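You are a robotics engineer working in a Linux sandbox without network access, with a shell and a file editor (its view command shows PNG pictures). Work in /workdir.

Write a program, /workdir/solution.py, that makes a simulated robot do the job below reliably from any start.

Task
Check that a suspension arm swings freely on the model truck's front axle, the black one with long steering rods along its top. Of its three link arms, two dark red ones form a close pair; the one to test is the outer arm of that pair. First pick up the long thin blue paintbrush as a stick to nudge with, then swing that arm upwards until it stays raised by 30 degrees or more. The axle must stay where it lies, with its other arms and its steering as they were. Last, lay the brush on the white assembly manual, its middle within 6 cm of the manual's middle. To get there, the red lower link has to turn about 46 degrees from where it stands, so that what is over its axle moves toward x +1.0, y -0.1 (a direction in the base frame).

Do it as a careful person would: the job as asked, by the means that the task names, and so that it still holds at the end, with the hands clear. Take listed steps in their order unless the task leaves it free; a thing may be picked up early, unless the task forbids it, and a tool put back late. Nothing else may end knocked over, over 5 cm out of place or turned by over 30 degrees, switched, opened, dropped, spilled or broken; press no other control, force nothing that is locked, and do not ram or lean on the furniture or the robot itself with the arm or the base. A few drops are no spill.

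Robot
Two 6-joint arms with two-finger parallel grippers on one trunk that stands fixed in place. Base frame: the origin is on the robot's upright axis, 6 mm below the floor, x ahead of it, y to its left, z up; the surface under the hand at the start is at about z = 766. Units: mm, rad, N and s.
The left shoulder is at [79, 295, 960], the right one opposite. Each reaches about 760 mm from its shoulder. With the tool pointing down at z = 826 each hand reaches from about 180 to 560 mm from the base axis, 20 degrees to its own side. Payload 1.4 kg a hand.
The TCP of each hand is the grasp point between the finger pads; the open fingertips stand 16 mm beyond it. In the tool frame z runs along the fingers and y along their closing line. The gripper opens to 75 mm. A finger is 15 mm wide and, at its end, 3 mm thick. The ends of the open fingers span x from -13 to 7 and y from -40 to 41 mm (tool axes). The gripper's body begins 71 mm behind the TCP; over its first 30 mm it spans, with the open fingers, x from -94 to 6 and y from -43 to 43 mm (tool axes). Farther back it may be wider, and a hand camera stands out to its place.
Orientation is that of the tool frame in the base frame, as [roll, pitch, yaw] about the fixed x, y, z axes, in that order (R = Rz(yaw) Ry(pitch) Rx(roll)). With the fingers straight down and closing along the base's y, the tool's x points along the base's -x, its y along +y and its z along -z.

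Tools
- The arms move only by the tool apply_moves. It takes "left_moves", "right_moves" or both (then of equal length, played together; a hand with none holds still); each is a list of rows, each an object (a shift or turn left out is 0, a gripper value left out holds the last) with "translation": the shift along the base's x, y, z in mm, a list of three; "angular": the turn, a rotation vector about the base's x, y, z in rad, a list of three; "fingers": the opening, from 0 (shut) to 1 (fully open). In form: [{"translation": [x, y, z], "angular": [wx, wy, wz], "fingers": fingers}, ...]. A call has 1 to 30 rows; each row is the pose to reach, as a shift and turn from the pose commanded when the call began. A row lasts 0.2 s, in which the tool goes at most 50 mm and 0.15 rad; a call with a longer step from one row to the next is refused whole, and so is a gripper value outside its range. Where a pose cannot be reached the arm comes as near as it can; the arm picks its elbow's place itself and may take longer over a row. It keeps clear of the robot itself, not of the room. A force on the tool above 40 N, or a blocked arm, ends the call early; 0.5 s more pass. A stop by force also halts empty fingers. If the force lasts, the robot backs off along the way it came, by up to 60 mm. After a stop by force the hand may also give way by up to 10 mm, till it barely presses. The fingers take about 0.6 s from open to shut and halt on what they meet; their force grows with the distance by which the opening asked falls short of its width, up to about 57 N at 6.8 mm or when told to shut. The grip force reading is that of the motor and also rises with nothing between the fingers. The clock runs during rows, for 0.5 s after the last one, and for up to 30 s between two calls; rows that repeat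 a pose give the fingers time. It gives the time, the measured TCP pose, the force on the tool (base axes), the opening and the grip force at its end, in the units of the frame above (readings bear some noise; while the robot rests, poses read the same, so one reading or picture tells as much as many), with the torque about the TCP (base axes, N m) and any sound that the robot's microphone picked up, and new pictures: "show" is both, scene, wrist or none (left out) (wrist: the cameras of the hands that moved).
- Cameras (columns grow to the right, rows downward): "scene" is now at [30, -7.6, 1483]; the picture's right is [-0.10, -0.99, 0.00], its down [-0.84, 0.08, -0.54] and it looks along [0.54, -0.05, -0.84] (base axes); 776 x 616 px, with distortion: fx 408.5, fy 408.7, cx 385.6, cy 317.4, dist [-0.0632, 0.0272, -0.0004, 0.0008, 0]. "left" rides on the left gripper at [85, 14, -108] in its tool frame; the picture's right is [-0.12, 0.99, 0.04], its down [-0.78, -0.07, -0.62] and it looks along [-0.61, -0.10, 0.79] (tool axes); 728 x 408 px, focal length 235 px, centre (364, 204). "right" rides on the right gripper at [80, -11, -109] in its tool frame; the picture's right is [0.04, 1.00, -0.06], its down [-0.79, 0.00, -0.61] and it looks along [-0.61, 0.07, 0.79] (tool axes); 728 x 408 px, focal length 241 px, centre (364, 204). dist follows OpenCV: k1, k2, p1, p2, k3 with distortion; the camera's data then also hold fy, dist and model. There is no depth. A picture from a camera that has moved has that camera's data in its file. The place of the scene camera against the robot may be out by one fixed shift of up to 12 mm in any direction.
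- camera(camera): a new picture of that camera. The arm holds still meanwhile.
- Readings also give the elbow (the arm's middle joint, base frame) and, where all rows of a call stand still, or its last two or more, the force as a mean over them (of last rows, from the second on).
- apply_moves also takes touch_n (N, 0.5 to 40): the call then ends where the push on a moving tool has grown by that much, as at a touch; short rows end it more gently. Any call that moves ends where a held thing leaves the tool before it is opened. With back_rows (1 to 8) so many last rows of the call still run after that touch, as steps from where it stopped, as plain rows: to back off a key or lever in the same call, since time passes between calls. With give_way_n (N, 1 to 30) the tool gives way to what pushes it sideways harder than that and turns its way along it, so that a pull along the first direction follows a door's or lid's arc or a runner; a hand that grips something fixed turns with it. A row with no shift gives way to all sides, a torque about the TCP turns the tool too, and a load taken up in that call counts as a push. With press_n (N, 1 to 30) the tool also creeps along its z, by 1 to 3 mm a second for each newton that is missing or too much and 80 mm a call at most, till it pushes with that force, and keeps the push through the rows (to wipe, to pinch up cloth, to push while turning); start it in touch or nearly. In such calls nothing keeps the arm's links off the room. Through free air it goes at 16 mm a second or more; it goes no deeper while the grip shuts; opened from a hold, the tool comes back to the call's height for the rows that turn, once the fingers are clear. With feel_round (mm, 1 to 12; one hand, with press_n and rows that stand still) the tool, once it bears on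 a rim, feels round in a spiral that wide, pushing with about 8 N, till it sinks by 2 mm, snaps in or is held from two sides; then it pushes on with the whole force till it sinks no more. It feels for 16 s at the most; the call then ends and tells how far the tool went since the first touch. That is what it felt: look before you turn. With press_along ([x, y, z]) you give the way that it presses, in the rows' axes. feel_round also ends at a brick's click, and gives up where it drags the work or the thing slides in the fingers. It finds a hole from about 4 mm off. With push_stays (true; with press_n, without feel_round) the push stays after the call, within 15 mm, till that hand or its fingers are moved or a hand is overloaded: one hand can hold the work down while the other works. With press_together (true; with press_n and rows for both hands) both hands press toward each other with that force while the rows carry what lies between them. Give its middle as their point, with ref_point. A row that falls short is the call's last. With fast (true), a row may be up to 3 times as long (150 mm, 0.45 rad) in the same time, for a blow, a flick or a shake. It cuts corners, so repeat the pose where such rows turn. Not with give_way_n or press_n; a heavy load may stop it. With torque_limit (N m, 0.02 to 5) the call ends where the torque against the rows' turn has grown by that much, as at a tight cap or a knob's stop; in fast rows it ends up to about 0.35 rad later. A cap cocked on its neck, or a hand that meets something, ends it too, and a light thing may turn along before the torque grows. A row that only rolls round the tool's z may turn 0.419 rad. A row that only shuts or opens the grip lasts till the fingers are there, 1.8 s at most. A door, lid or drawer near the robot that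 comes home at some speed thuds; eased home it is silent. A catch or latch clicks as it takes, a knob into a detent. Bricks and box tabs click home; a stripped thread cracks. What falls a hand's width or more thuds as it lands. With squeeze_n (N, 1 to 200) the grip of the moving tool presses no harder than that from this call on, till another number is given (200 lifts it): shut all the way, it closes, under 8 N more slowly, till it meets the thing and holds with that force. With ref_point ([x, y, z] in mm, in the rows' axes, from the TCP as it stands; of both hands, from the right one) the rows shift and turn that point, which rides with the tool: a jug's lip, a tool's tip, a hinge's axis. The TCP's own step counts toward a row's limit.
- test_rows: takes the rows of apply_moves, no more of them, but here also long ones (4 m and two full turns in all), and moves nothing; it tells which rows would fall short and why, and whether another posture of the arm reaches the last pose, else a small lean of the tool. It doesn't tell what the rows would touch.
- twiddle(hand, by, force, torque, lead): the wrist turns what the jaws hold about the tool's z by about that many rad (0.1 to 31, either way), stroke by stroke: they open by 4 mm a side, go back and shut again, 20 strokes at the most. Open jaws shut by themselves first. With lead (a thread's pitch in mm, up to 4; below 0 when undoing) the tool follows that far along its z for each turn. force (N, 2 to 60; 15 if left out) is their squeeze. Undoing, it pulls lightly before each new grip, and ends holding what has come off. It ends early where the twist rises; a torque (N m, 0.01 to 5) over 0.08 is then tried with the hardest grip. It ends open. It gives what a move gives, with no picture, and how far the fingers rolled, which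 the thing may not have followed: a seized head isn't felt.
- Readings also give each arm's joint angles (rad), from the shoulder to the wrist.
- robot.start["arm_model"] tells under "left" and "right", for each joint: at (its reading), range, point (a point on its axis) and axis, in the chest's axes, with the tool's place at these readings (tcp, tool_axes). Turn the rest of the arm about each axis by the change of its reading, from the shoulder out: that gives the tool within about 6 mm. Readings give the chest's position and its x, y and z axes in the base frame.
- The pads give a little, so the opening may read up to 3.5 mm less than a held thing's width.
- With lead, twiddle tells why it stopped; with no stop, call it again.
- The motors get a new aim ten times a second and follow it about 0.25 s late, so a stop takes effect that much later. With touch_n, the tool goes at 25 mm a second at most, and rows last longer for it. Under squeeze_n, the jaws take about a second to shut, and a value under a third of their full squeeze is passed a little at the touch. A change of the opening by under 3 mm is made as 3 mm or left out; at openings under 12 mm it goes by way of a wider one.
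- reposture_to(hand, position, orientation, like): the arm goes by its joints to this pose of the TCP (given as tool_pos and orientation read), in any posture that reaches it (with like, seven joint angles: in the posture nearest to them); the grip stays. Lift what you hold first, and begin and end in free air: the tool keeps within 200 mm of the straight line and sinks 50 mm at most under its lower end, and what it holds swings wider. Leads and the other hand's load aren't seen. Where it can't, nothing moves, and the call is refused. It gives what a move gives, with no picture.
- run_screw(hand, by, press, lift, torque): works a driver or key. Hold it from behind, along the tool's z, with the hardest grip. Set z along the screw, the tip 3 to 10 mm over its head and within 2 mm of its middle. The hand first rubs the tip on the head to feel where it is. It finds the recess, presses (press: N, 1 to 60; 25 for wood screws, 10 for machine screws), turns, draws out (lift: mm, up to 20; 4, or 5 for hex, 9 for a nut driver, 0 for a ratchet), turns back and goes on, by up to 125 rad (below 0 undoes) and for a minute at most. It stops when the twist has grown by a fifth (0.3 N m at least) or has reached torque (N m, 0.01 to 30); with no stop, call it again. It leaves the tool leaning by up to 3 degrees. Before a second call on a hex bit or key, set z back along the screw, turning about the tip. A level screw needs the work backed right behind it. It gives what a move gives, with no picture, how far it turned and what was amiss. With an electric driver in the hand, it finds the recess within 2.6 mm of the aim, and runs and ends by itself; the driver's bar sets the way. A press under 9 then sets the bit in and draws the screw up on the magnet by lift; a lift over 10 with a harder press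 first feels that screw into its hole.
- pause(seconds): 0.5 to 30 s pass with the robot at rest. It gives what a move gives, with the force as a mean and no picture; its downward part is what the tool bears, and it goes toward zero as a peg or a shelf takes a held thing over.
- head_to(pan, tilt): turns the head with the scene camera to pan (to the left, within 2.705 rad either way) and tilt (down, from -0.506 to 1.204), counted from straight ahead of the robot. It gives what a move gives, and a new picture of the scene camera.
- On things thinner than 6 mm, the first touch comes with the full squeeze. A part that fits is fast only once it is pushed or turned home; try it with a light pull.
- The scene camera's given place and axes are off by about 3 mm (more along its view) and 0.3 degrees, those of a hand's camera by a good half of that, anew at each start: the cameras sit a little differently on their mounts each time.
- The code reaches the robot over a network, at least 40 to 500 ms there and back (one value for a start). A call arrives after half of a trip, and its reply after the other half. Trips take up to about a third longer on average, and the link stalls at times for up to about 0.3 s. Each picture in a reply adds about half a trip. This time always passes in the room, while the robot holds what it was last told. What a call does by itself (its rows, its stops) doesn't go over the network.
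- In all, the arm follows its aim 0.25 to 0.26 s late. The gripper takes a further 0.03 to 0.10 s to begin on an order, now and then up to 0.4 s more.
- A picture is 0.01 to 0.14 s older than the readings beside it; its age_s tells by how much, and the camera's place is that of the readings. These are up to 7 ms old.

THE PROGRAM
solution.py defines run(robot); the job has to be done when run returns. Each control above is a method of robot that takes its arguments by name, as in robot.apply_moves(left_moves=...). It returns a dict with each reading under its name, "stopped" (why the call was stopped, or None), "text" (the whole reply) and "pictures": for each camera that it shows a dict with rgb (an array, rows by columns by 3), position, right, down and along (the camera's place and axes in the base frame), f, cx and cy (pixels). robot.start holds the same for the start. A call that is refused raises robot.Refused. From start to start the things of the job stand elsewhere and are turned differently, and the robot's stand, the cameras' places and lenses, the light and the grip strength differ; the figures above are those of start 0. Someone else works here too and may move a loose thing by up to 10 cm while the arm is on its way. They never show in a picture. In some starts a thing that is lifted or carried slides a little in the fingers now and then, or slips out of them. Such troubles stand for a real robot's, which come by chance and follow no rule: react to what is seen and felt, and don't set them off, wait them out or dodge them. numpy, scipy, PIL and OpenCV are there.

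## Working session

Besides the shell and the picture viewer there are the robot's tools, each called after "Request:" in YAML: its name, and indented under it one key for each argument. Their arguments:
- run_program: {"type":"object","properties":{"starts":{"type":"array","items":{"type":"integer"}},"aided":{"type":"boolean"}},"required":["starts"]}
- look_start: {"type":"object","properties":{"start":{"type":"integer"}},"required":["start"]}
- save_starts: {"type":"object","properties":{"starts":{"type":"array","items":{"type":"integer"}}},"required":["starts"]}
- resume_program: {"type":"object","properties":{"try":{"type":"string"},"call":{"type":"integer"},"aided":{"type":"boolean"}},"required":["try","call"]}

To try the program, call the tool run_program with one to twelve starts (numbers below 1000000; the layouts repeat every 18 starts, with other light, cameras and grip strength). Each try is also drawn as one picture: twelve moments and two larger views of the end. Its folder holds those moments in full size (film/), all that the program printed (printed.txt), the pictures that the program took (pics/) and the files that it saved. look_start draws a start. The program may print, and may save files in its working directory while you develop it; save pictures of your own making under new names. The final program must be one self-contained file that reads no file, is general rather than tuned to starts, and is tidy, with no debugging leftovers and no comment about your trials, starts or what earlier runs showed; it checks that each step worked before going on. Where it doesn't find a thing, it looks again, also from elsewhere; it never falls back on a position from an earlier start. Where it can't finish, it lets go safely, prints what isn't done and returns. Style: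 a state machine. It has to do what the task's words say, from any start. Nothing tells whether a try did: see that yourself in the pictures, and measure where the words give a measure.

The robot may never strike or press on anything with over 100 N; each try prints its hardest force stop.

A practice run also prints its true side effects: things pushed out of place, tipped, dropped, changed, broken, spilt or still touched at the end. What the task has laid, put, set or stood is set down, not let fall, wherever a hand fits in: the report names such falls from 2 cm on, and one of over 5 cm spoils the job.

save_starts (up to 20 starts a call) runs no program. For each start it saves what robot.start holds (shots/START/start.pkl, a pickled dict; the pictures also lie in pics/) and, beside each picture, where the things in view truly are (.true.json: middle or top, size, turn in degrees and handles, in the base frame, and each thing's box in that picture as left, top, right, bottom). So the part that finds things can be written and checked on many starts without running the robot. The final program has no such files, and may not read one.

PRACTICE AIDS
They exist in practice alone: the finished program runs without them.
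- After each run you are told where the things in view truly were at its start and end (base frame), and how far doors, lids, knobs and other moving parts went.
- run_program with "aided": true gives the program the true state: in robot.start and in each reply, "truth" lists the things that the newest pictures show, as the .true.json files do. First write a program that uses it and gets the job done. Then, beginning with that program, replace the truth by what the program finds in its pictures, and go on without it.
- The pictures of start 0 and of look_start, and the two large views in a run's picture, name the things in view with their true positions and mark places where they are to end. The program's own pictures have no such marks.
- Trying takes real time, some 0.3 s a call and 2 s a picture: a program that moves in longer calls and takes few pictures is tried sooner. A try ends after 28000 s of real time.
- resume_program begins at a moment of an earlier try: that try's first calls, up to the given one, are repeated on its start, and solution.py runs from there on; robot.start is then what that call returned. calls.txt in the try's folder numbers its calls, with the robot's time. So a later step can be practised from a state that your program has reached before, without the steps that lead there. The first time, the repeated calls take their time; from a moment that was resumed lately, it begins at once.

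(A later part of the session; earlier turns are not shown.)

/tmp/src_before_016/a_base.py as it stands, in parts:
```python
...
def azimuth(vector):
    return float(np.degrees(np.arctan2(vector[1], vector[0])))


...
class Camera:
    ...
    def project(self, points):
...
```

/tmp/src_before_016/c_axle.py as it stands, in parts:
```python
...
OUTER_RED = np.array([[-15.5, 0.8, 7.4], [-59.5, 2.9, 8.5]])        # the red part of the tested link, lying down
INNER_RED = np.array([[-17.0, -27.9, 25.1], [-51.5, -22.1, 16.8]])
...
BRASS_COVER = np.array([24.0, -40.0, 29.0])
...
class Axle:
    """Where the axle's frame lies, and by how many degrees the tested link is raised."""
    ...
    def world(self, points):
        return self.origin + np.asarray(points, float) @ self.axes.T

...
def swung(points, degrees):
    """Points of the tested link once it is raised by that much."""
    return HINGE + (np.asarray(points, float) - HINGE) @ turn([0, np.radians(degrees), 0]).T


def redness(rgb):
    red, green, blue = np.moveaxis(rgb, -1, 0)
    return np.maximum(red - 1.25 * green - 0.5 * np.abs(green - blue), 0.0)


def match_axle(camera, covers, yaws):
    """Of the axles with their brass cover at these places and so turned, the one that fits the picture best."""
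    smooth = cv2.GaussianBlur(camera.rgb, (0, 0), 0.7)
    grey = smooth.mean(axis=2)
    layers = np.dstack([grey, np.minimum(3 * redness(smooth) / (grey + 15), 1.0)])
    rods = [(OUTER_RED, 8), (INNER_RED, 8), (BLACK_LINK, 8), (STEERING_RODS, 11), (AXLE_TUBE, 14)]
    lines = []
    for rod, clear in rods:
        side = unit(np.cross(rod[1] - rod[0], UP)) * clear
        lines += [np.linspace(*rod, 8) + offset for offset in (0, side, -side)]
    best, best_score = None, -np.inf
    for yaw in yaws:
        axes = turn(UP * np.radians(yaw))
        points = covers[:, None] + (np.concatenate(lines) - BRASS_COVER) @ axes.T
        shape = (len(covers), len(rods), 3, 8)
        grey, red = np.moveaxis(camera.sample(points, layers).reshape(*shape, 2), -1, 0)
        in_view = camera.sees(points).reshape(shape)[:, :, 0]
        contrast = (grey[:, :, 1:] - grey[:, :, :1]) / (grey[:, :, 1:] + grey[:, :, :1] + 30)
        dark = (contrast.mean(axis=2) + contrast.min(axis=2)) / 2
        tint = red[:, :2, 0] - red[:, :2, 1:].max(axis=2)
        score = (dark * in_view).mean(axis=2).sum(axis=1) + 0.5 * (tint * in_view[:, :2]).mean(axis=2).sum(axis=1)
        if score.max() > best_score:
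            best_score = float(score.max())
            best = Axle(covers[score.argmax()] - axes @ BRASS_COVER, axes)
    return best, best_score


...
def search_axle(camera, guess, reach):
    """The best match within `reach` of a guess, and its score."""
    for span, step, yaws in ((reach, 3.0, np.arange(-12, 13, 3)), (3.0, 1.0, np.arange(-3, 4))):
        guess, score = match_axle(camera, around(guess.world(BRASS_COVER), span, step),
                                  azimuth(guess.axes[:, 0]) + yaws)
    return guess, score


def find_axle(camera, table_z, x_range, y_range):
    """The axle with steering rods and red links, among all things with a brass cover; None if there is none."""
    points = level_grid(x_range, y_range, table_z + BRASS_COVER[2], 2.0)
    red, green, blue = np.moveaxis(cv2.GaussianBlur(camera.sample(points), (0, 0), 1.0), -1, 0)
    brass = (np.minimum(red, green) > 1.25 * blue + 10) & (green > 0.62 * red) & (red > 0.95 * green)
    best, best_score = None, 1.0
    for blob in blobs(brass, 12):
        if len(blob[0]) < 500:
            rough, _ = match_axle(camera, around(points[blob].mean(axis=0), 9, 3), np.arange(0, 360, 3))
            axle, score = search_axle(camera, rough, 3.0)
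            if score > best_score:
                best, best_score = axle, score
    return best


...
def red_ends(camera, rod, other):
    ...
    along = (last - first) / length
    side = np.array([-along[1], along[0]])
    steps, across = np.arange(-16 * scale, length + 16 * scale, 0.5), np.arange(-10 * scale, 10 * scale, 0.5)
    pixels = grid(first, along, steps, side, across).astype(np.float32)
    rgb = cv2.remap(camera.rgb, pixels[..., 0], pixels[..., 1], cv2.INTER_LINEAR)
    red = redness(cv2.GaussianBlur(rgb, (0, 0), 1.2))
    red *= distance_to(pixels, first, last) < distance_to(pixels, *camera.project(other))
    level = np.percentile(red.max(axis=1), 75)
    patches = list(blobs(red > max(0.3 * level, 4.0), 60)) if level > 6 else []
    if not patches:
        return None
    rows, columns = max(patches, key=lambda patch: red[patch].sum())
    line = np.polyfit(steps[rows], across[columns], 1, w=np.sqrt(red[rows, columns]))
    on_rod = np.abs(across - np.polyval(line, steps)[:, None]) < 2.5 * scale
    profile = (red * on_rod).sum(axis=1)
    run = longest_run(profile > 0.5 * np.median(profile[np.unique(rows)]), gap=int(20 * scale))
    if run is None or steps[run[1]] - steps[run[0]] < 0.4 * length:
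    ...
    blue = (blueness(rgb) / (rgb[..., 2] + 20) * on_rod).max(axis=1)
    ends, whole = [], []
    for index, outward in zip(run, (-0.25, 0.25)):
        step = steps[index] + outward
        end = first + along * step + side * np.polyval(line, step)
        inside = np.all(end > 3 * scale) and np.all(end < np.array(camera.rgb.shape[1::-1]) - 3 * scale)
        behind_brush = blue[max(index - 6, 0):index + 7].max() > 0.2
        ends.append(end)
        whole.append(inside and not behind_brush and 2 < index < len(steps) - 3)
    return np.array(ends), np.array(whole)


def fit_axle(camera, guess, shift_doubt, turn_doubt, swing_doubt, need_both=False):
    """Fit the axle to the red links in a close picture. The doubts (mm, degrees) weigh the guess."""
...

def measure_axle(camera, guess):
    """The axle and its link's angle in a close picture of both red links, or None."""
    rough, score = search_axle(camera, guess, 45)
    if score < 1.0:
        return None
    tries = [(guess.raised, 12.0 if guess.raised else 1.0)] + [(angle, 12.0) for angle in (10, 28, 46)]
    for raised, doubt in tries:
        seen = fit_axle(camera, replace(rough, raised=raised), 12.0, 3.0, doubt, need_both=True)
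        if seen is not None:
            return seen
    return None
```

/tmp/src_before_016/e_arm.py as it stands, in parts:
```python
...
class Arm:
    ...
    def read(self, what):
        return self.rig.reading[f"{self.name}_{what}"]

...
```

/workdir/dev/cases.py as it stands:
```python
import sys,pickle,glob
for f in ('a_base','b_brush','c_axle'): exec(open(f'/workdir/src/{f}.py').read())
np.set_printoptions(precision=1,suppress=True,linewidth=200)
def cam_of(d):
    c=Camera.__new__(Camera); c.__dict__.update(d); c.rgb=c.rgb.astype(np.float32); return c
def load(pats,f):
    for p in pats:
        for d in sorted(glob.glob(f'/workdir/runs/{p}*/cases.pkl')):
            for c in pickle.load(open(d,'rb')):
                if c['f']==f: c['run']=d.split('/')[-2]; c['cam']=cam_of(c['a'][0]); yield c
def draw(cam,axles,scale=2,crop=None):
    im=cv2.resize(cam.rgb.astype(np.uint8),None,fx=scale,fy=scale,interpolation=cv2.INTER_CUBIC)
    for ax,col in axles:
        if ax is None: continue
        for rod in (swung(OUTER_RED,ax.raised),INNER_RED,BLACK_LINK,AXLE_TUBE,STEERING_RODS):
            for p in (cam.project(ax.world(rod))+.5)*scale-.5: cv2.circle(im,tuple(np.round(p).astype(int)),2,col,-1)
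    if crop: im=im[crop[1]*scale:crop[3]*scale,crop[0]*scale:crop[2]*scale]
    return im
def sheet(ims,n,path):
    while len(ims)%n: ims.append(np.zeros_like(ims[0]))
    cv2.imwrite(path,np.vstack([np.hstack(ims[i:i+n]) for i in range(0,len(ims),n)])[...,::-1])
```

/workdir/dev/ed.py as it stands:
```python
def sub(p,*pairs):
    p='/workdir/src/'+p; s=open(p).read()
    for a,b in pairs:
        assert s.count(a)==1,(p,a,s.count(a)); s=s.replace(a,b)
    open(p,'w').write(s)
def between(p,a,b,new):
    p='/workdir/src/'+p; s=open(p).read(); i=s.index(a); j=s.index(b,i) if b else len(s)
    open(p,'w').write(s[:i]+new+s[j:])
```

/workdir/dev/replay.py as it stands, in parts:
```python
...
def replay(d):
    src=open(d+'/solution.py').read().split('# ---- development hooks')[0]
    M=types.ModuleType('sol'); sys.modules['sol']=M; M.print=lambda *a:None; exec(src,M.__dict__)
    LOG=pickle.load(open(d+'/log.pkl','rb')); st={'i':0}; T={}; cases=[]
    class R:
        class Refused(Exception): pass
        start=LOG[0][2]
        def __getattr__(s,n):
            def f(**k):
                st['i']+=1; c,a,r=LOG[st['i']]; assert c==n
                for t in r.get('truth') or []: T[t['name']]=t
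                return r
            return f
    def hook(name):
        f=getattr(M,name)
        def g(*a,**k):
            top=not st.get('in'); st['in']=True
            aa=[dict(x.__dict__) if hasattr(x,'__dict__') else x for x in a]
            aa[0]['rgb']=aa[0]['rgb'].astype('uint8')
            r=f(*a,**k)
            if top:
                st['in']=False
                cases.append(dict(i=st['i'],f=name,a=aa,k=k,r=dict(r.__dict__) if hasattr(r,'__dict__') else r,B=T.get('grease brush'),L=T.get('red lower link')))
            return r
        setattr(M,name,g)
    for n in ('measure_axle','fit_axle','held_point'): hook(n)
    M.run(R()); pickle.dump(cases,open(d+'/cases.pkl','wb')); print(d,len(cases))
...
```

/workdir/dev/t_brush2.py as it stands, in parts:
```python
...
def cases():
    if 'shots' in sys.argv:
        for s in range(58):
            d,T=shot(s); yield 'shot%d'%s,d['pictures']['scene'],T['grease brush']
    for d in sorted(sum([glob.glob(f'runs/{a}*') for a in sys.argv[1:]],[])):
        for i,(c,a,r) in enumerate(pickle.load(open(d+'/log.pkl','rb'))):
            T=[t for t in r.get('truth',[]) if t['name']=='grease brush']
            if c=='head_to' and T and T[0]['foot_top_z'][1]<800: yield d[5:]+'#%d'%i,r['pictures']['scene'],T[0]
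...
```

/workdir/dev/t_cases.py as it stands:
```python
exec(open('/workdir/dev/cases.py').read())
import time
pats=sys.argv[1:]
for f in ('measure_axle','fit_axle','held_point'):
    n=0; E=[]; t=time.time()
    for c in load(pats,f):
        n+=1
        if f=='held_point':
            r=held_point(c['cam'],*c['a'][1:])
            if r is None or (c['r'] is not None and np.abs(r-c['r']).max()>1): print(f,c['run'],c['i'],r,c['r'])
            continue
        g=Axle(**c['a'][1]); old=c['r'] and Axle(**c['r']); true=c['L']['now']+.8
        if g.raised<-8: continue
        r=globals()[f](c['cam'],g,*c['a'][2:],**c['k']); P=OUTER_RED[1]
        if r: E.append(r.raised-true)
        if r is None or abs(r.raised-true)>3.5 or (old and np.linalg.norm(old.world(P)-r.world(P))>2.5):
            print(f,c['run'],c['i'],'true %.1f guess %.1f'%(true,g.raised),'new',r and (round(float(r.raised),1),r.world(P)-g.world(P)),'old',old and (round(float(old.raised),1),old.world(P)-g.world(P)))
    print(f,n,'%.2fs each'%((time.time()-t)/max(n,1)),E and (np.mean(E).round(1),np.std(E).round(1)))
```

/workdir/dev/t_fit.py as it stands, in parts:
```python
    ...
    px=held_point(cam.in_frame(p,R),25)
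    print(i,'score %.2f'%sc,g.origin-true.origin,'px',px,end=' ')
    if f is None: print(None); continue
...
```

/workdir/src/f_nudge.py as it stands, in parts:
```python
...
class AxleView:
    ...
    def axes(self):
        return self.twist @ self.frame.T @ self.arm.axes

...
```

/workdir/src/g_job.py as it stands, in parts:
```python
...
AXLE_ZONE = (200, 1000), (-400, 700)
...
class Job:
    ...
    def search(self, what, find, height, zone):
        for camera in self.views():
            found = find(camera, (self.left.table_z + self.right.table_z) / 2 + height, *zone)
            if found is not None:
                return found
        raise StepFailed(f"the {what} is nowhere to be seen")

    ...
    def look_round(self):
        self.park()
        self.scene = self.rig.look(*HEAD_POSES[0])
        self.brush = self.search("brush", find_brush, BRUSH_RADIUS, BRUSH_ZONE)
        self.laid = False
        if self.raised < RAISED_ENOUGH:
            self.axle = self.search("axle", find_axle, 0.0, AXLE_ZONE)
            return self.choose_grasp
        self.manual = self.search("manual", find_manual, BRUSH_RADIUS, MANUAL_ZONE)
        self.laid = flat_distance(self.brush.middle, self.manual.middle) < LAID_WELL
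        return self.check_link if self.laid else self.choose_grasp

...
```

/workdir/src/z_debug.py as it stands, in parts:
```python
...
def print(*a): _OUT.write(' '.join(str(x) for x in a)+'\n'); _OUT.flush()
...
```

View /tmp/v.png

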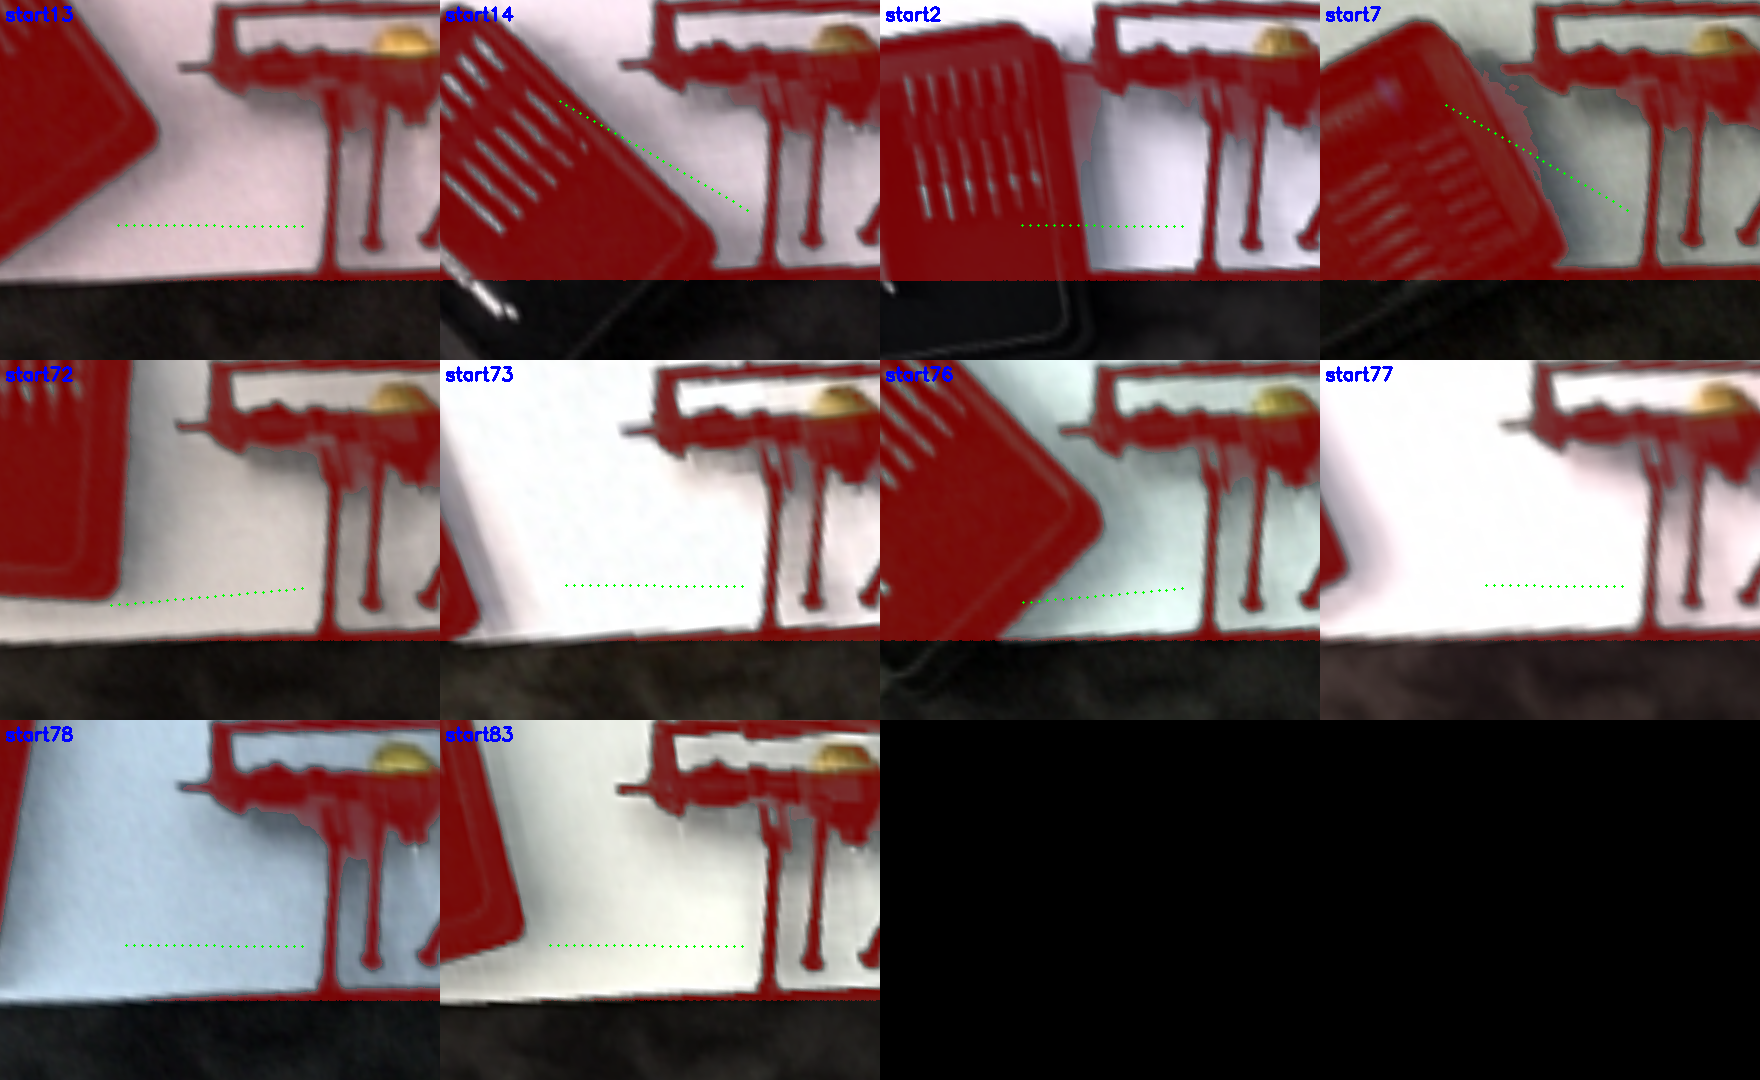

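```bash
cd /workdir && awk '/STATE pick_up left/,/STATE put_down/' runs/017_start77/out.txt | grep -v "pic " | sed -E 's/ +/ /g; s/ B \[[^]]*\] yaw [-0-9.]+//; s/ l t [0-9.]+//; s/ L .*//' | head -26; python - <<'E'
import cv2,numpy as np,pickle
L=pickle.load(open('/workdir/runs/017_start77/log.pkl','rb'))
P=[(i,r['pictures']['left']['rgb']) for i,(c,a,r) in enumerate(L) if c=='camera' and 'left' in r['pictures']]
print([i for i,_ in P]); ims=[np.asarray(P[k][1],np.uint8) for k in (2,4,6,9)]
cv2.imwrite('/tmp/v.png',np.vstack([np.hstack(ims[:2]),np.hstack(ims[2:])])[...,::-1])
E
```

```text
STATE pick_up left d55 True lean 20 0.0 stick brush [266.5 -84.8 768.7] -127
 #5 at [301.5 -35.8 855.3] err [-2.4 -0.9 1.8] [-0.5 0.2 -0.1] F [0.2, 0.3, 1.3] w 36.1 0.2 z [755.0, 765.0]
 #7 at [312.2 -13.1 810.9] err [-0.8 0.3 -0.6] [ 0. 0.2 -0. ] F [1.9, -5.3, -1.2] w 36.1 0.1 z [751.0, 767.0]
 #9 at [296.4 33.1 853.1] err [ 1.1 0.7 -0.4] [-0.1 0.1 0.6] F [2.1, -4.9, -1.0] w 36.1 0.0 z [751.0, 767.0]
 #11 at [292.5 36.3 810.6] err [-0.6 1. -0.9] [ 0.3 0.2 -0.1] F [0.6, -1.1, 2.0] w 36.1 0.1 z [751.0, 767.0]
 #13 at [293.5 33.3 780. ] err [0.7 2.9 8.5] [ 0.7 -0.8 0.1] F [-2.0, 3.8, 8.1] w 36.1 0.0 z [751.0, 767.0]
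 #15 at [293.8 33.3 780.2] err [0.3 0. 8.2] [ 0.4 -0.3 -0.2] F [-1.7, -0.4, 6.4] w 36.1 0.0 z [751.0, 767.0]
 #17 at [288.7 39.4 810.6] err [ 1.4 -1. 0.8] [-0.2 -0.1 0.1] F [1.0, -0.3, -1.8] w 3.3 59.5 z [781.0, 797.0]
STATE raise_link
 #20 at [556.2 230.7 884. ] err [-0.5 0.6 -0.9] [0.2 0.1 0.2] F [-5.9, 0.4, 0.2] w 3.3 60.7 z [868.0, 925.0]
 #21 at [557.8 230.5 884.5] err [ 1.1 0.4 -0.4] [ 0.1 -0. 0.2] F [-6.2, 0.0, -1.4] w 3.3 60.1 z [868.0, 926.0]
survey tip [ 13.3 -57.4 116.9] slope 17 raised 0.2 out 50.8 TRUE tip [ 16.3 -53.4 114.5] slope 14 raised 0.0
 #23 at [501.3 257. 833.7] err [0.7 0.6 0.4] [-0.2 -0.2 0.2] F [0.3, -0.2, 2.5] w 3.3 60.0 z [790.0, 939.0]
observe tip [-51.5 -24.1 38.4] slope 43 raised 0.2 out 49.5 TRUE tip [-48.3 -21.4 37. ] slope 40 raised 0.0
 #25 at [499.9 281.9 817.6] err [-2.4 0.7 -1.7] [-0. 0.5 -0.1] F [-2.1, 0.7, 0.8] w 3.3 60.2 z [774.0, 923.0]
observe tip [-56.1 0.8 22.1] slope 43 raised 0.2 out 48.7 TRUE tip [-52.6 2.6 21. ] slope 40 raised 0.0
 #28 at [508.1 299.6 792.1] err [ 1.7 -1.7 9.6] [-0. -0.3 -0.4] F [0.0, -0.1, 4.3] w 4.2 22.2 z [752.0, 889.0]
observe tip [-52.4 18.4 2.3] slope 36 raised 0.2 out 49.0 TRUE tip [-47.4 21.6 -2. ] slope 37 raised 0.0
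 #30 at [507.4 288.7 792.5] err [1.4 1.7 2.6] [ 0. -0.3 -0. ] F [-4.1, 1.7, 1.6] w 4.2 22.5 z [752.0, 888.0]
observe tip [-51.5 8.4 1.9] slope 36 raised 0.2 out 49.0 TRUE tip [-47.2 11.2 -1.5] slope 36 raised 0.0
 #32 at [506.3 283.6 793.3] err [0.9 2.1 2.6] [ 0.2 -0.1 0. ] F [-5.6, 1.9, 1.1] w 4.2 22.3 z [752.0, 887.0]
observe tip [-51.8 2.9 1.8] slope 36 raised 0.2 out 49.0 TRUE tip [-47.6 5.7 -1. ] slope 36 raised 0.0
 #34 at [506.8 281.1 793.1] err [2.5 4.9 1.5] [ 0.6 -0.4 0.3] F [1.4, 2.1, 1.5] w 4.2 22.0 z [752.0, 888.0]
observe tip [-50.8 0.8 1.9] slope 36 raised 0.2 out 49.0 TRUE tip [-47.3 4.1 -1.5] slope 36 raised 0.0
 #36 at [505.8 276.2 793.1] err [1.6 2. 1.7] [ 0.3 -0.4 0.1] F [-2.7, 1.6, 1.5] w 4.2 22.2 z [752.0, 887.0]
observe tip [-49.4 -1.4 2.6] slope 36 raised 0.2 out 48.3 TRUE tip [-44.8 1.8 -1. ] slope 36 raised 0.8
[6, 8, 10, 12, 14, 18, 22, 24, 27, 29, 31, 33, 35, 37, 40, 42, 44, 46, 51, 82]
```

View /tmp/v.png

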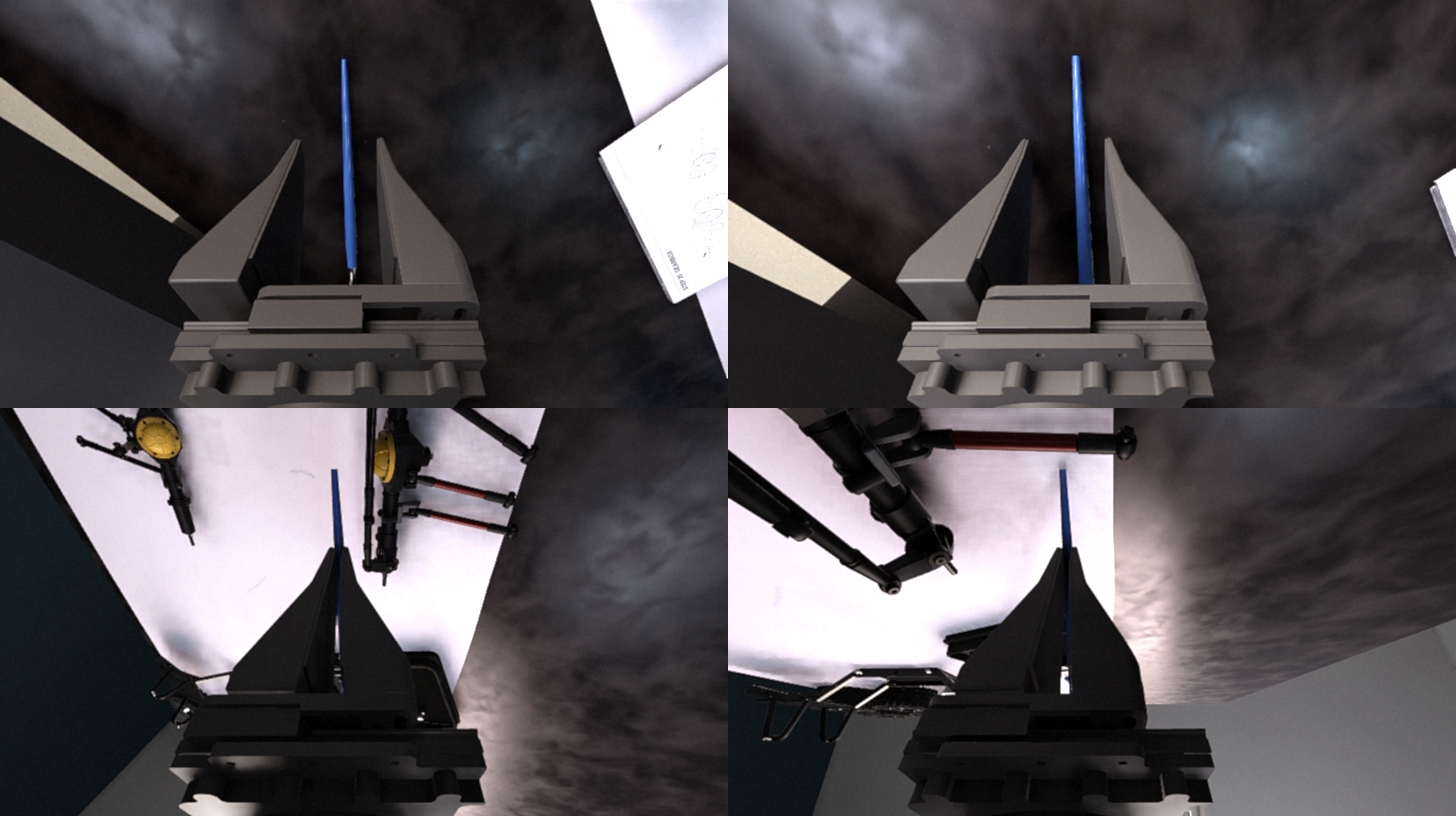

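```bash
cd /workdir && (for s in 72 73 76 77 78 83; do python dev/replay.py 017_start$s & done; for s in 2 7 13 14; do python dev/replay.py 016_start$s & done; wait) 2>&1 | tail -3; cat > /tmp/v.py <<'E'
exec(open('/workdir/dev/cases.py').read())
ims=[]
for c in load(['016','017'],'measure_axle'):
    g=Axle(**c['a'][1]); r,sc=search_axle(c['cam'],g,45); res=c['r'] and Axle(**c['r'])
    print(c['run'],c['i'],'score %.2f'%sc,r.origin,'%.0f'%azimuth(r.axes[:,0]),res and (res.origin,round(res.raised-c['L']['now']-.8,1)))
    if res is None: ims.append(draw(c['cam'],[(replace(r,raised=g.raised),(0,255,0))],scale=1))
sheet(ims[:4],2,'/tmp/v.png')
E
python /tmp/v.py
```

```text
/workdir/runs/017_start72 28
/workdir/runs/017_start83 22
/workdir/runs/017_start73 26
016_start13 36 score 2.84 [ 2. -7.  0.] 0 (array([ 0.2, -8.4,  8.4]), np.float64(-0.2))
016_start13 63 score 2.15 [ 3.7 -1.6  0. ] -1 (array([ 1.9, -1. ,  1. ]), np.float64(-0.3))
016_start13 92 score 1.75 [ 1.9 -7.3  0. ] 3 (array([-0. , -9.7,  5.8]), np.float64(-0.6))
016_start14 19 score 2.79 [12.  3.  0.] 0 (array([9.6, 2.1, 8.4]), np.float64(-0.1))
016_start14 44 score 1.62 [1.6 6.1 0. ] 2 (array([2.8, 5.8, 0.5]), np.float64(0.1))
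016_start14 73 score 2.08 [8.3 1.6 0. ] 1 (array([7.2, 2. , 6.2]), np.float64(-0.4))
016_start2 19 score 3.10 [ 4.6 -3.9  0. ] 2 (array([ 3.4, -3.9,  2.3]), np.float64(-0.0))
016_start2 42 score 2.02 [3.6 0.1 0. ] 2 (array([3.4, 1.3, 0.7]), np.float64(0.0))
016_start2 76 score 1.84 [ 3.3 -6.8  0. ] 4 (array([ 3.1, -6.8,  0.4]), np.float64(0.5))
016_start7 39 score 2.32 [10.8 -4.4  0. ] -4 (array([ 9.4, -2.9,  5.6]), np.float64(0.1))
016_start7 68 score 1.58 [ 5.1 -1.8  0. ] -3 (array([ 5.5,  0.9, -0.4]), np.float64(-0.3))
016_start7 99 score 1.89 [ 8.1 -2.8  0. ] -3 (array([ 8.6, -1.9,  3.6]), np.float64(0.3))
017_start72 40 score 2.66 [-6.  5.  0.] 0 (array([-2.4,  2.2, 13. ]), np.float64(0.0))
017_start72 71 score 1.76 [0.3 0.6 0. ] 1 (array([ 2.7, -0.1,  1.2]), np.float64(0.2))
017_start72 100 score 1.73 [-4.4  3.1  0. ] 2 (array([-1.6,  0.7, 11.9]), np.float64(-0.3))
017_start73 36 score 2.64 [ -7.9 -12.8   0. ] -3 (array([ -5.9,  -9.3, -10.6]), np.float64(-0.1))
017_start73 61 score 2.49 [4. 1. 0.] 0 (array([ 4.6, -6.6, 11.4]), np.float64(-3.7))
017_start73 91 score 1.50 [ -9.6 -37.2   0. ] -2 None
017_start73 93 score 2.05 [ -8.7 -12.4   0. ] 1 None
017_start73 95 score 1.48 [-12.6 -38.2   0. ] -2 None
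017_start73 97 score 1.57 [-20.7 -18.4   0. ] 1 None
017_start73 103 score 1.91 [ -9.3 -13.6   0. ] -1 (array([ -5. , -15.2,  -5.5]), np.float64(-1.9))
017_start76 42 score 3.11 [ 3.7 -5.6  0. ] -1 (array([ 3.9, -3.6,  0.4]), np.float64(0.2))
017_start76 71 score 2.25 [5.6 1.1 0. ] 2 (array([ 7.5,  1.4, -2. ]), np.float64(-0.4))
017_start76 101 score 1.55 [  5.3 -31.8   0. ] 4 None
017_start76 103 score 2.19 [  0.3 -10.8   0. ] 4 (array([ 2.3, -9.8, -0.9]), np.float64(-0.7))
017_start77 22 score 2.69 [-16.2  -2.4   0. ] -4 (array([-17.6,   5.3, -14.7]), np.float64(0.2))
017_start77 51 score 1.72 [ 8.7 -4.6  0. ] -1 (array([11.3, -0.1, -9.6]), np.float64(-0.3))
017_start77 82 score 1.45 [-19.3  -3.6   0. ] -1 (array([-19.6,   4.1, -18.5]), np.float64(0.9))
017_start78 40 score 3.26 [-15.3   1.4   0. ] -1 (array([-19. ,   5.5,  -5.3]), np.float64(-0.0))
017_start78 67 score 2.23 [ 4. -2.  0.] 0 (array([ 4.3,  0.4, -4.2]), np.float64(-0.0))
017_start78 96 score 2.11 [-20.   0.   0.] 0 (array([-18.8,   4. ,  -8.9]), np.float64(0.2))
017_start83 40 score 2.41 [-12.3  -0.6   0. ] -1 (array([-15.6,   5.6, -11.6]), np.float64(0.3))
017_start83 65 score 2.10 [ 0. -2.  0.] 0 (array([ 3.7,  0. , -4.1]), np.float64(-1.2))
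017_start83 96 score 1.61 [-19.   0.   0.] 0 (array([-14.9,   4.3, -16. ]), np.float64(-0.1))
```

View /tmp/v.png

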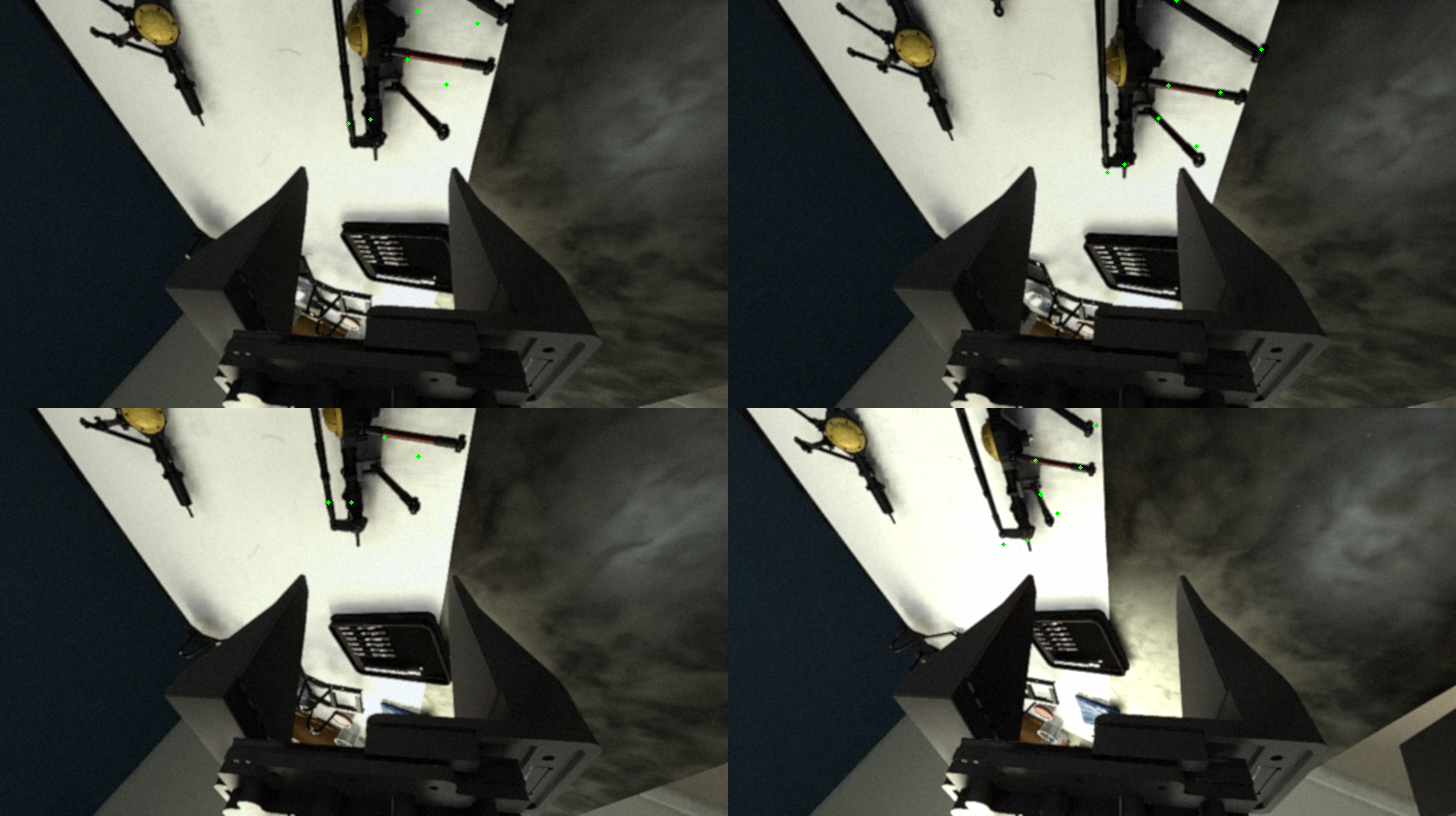

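```bash
cd /workdir && cat > /tmp/v.py <<'E'
exec(open('/workdir/dev/cases.py').read())
ims=[]
for c in load(['017_start73','017_start77','016_start7'],'measure_axle'):
    if (c['run'][-2:],c['i']) not in (('73',61),('73',93),('77',82),('t7',68)): continue
    cam=c['cam']; g=Axle(**c['a'][1]); r=c['r'] and Axle(**c['r']) or replace(search_axle(cam,g,45)[0],raised=g.raised)
    p=cam.project(r.world([-25,-10,25])).astype(int); y0=max(p[1]-50,0); crop=cam.rgb[y0:y0+110,p[0]-60:p[0]+60]
    print(np.percentile(crop.reshape(-1,3),80,axis=0),np.percentile(crop.reshape(-1,3),8,axis=0))
    a=(255*np.clip(crop/110,0,1)**.7); b=np.repeat(np.clip(redness(cv2.GaussianBlur(crop,(0,0),.6))*15,0,255)[...,None],3,2)
    ims.append(cv2.resize(np.vstack([a,b]).astype(np.uint8),None,fx=3,fy=3,interpolation=cv2.INTER_NEAREST))
sheet(ims,4,'/tmp/v.png')
E
python /tmp/v.py
```

```text
[253.  254.  241.2] [14. 12. 11.]
[232. 236. 216.] [10.  8.  7.]
[253. 240. 254.] [12.  9. 10.]
[176. 185. 178.] [12. 12. 12.]
```

View /tmp/v.png

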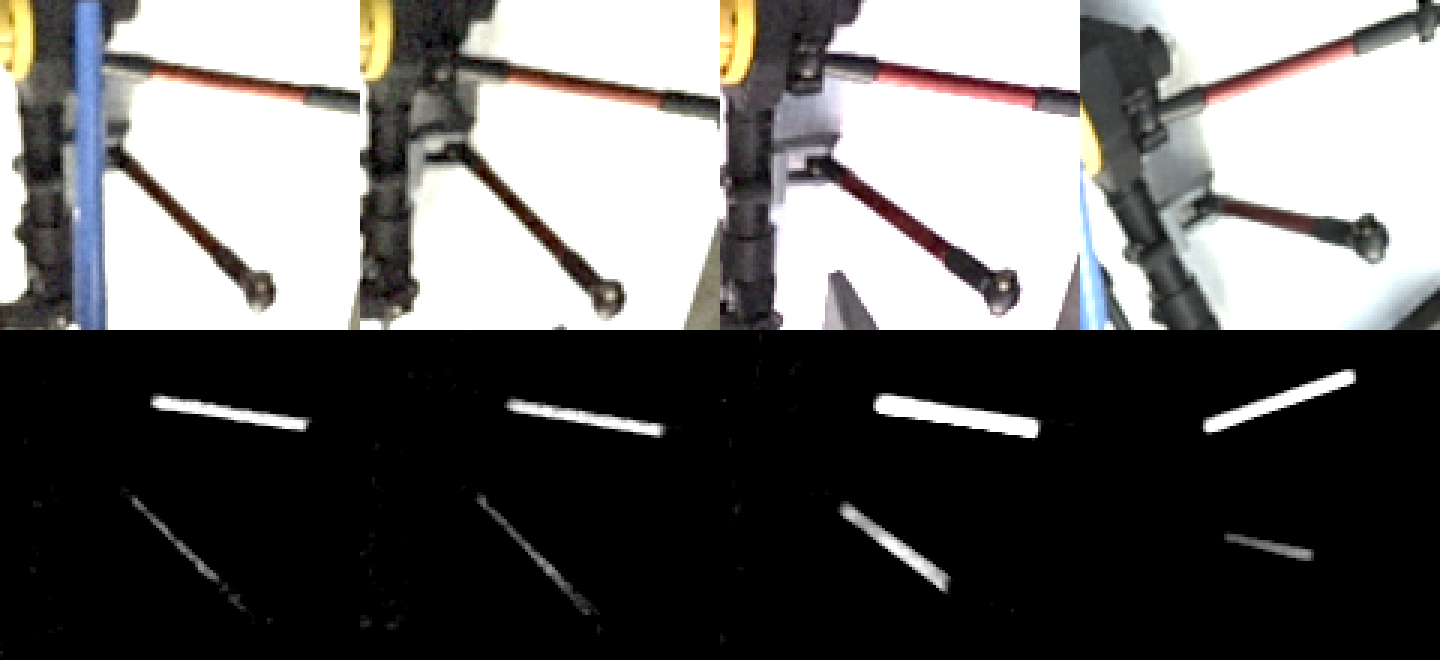

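```bash
cd /workdir && cat > /tmp/e.py <<'E'
exec(open('/workdir/dev/ed.py').read())
sub('c_axle.py',
 ("def match_axle(camera, covers, yaws):","def match_axle(camera, covers, yaws, raised):"),
 ("rods = [(OUTER_RED, 8), (INNER_RED, 8),","rods = [(swung(OUTER_RED, raised), 8), (INNER_RED, 8),"),
 ("axes @ BRASS_COVER, axes)","axes @ BRASS_COVER, axes, raised)"),
 ("azimuth(guess.axes[:, 0]) + yaws)","azimuth(guess.axes[:, 0]) + yaws, guess.raised)"),
 ("def find_axle(camera, table_z, x_range, y_range):","def find_axle(camera, table_z, x_range, y_range, raised=0.0):"),
 ("np.arange(0, 360, 3))","np.arange(0, 360, 3), raised)"),
 ("max(0.3 * level, 4.0), 60)) if level > 6 else []","max(0.3 * level, 1.5), 60)) if level > 2.5 else []"),
 ("whole.append(inside and not behind_brush and","whole.append(inside and level > 9 and not behind_brush and"),
)
between('c_axle.py','def measure_axle',None,'''def measure_axle(camera, guess):
    """The axle and its link's angle in a close picture of both red links, or None."""
    matches = [search_axle(camera, replace(guess, raised=raised), 45) for raised in (0, 16, 32, 46)]
    for rough, score in sorted(matches, key=lambda match: -match[1]):
        for swing_doubt in (12.0,) if rough.raised else (1.0, 12.0):
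            seen = fit_axle(camera, rough, 12.0, 3.0, swing_doubt, need_both=True)
            if score > 1.3 and seen is not None:
                return seen
    return None
''')
sub('g_job.py',('self.search("axle", find_axle, 0.0, AXLE_ZONE)','self.search("axle", functools.partial(find_axle, raised=self.raised), 0.0, AXLE_ZONE)'))
E
python /tmp/e.py; (python dev/t_cases.py 016 > /tmp/1 & python dev/t_cases.py 017 > /tmp/2 & python dev/t_cases.py 015 011 > /tmp/3; wait); cat /tmp/1 /tmp/2 /tmp/3 | cut -c1-190
```

```text
measure_axle 016_start13 63 true 47.4 guess 46.7 new (45.5, array([ 0.2, -1.4,  6.2])) old (47.1, array([2. , 0.9, 0.8]))
measure_axle 016_start13 92 true 47.4 guess 47.1 new (46.0, array([ -1.3, -11.9,   8.4])) old (46.8, array([ -0. , -11. ,   6.1]))
measure_axle 016_start14 44 true 47.3 guess 45.3 new (45.2, array([1.2, 4.8, 2. ])) old (47.4, array([ 2.7,  5.5, -0.7]))
measure_axle 016_start2 76 true 44.4 guess 44.4 new (43.8, array([  1.6, -10.9,   3.4])) old (44.9, array([ 3. , -9.7,  0.2]))
measure_axle 016_start7 99 true 50.2 guess 49.9 new (49.8, array([ 7.5, -0.9,  4. ])) old (50.5, array([8.5, 0.2, 1.7]))
measure_axle 12 1.68s each (np.float64(-0.8), np.float64(0.7))
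fit_axle 38 0.02s each (np.float64(-0.5), np.float64(0.6))
held_point 42 0.01s each []
measure_axle 017_start73 61 true 46.0 guess 45.3 new (44.9, array([ 4.5,  1.4, -0.4])) old (42.3, array([ 4.4, -2.7,  5.9]))
measure_axle 017_start73 97 true 46.0 guess 42.3 new None old None
measure_axle 017_start83 65 true 46.9 guess 45.2 new (44.3, array([ 2.6, -1.1, -0.6])) old (45.7, array([ 3.8,  0.6, -3.6]))
measure_axle 017_start83 96 true 46.9 guess 45.7 new (44.2, array([-14.4,   2.4,  -7.1])) old (46.8, array([-14.1,   5.2, -11.8]))
measure_axle 23 1.14s each (np.float64(-0.6), np.float64(0.9))
fit_axle 62 0.02s each (np.float64(-0.2), np.float64(0.4))
held_point 68 0.01s each []
measure_axle 015_start13 130 true -3.6 guess -3.5 new (-2.0, array([ 2.2, -2.2, -2.1])) old (-11.1, array([14.1, -4.3, -1.7]))
measure_axle 015_start13 328 true 46.9 guess -0.5 new (45.8, array([-3.4, -4.5, -1.2])) old (45.8, array([-0.5,  0.1, -5.9]))
measure_axle 015_start14 52 true 0.2 guess -0.1 new None old (0.5, array([ 1.6, -6.5,  1.4]))
measure_axle 015_start14 66 true 0.2 guess 0.4 new None old (1.0, array([ 5.6, -2.1, -0.3]))
measure_axle 015_start14 176 true 0.4 guess -0.1 new None old (0.5, array([ 3. , -5.8,  0.7]))
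measure_axle 015_start14 190 true 0.4 guess 0.5 new None old None
measure_axle 015_start14 233 true 1.6 guess -0.1 new None old None
measure_axle 015_start14 235 true 1.6 guess -0.1 new None old None
measure_axle 015_start14 253 true 1.6 guess 1.7 new None old None
measure_axle 015_start14 255 true 1.6 guess 1.7 new None old None
measure_axle 015_start14 423 true 53.8 guess 42.8 new None old None
measure_axle 015_start14 429 true 53.8 guess 42.8 new (51.8, array([ 2.3, -8.6,  0.7])) old (52.3, array([ 6.5, -5.8, -4.7]))
measure_axle 015_start2 47 true 0.1 guess -0.3 new (-0.3, array([ 0.5,  2. , -1.9])) old (-10.9, array([11.4, -1. ,  0.2]))
measure_axle 015_start2 108 true 0.6 guess -0.2 new (0.0, array([ 4.7,  1. , -3.4])) old (-11.0, array([ 1.7, -4.6, -3.9]))
measure_axle 015_start2 170 true 0.9 guess 1.9 new (0.7, array([ 1.8,  3.4, -0.4])) old (-10.7, array([13.1,  1.3,  0.4]))
measure_axle 015_start2 210 true 0.9 guess 3.9 new (1.6, array([ -4.4, -19.8,  21.5])) old (-10.1, array([19.4, -7.2,  5.9]))
measure_axle 015_start7 154 true 51.8 guess 48.4 new (49.4, array([ 21.8,  16.5, -20.6])) old (50.6, array([ 8.4,  1.1, -5.3]))
measure_axle 79 0.82s each (np.float64(-0.7), np.float64(0.9))
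fit_axle 015_start13 109 true -3.6 guess 13.4 new None old None
fit_axle 015_start2 205 true 0.9 guess 3.9 new None old None
fit_axle 228 0.02s each (np.float64(-0.3), np.float64(0.6))
held_point 286 0.01s each []
```

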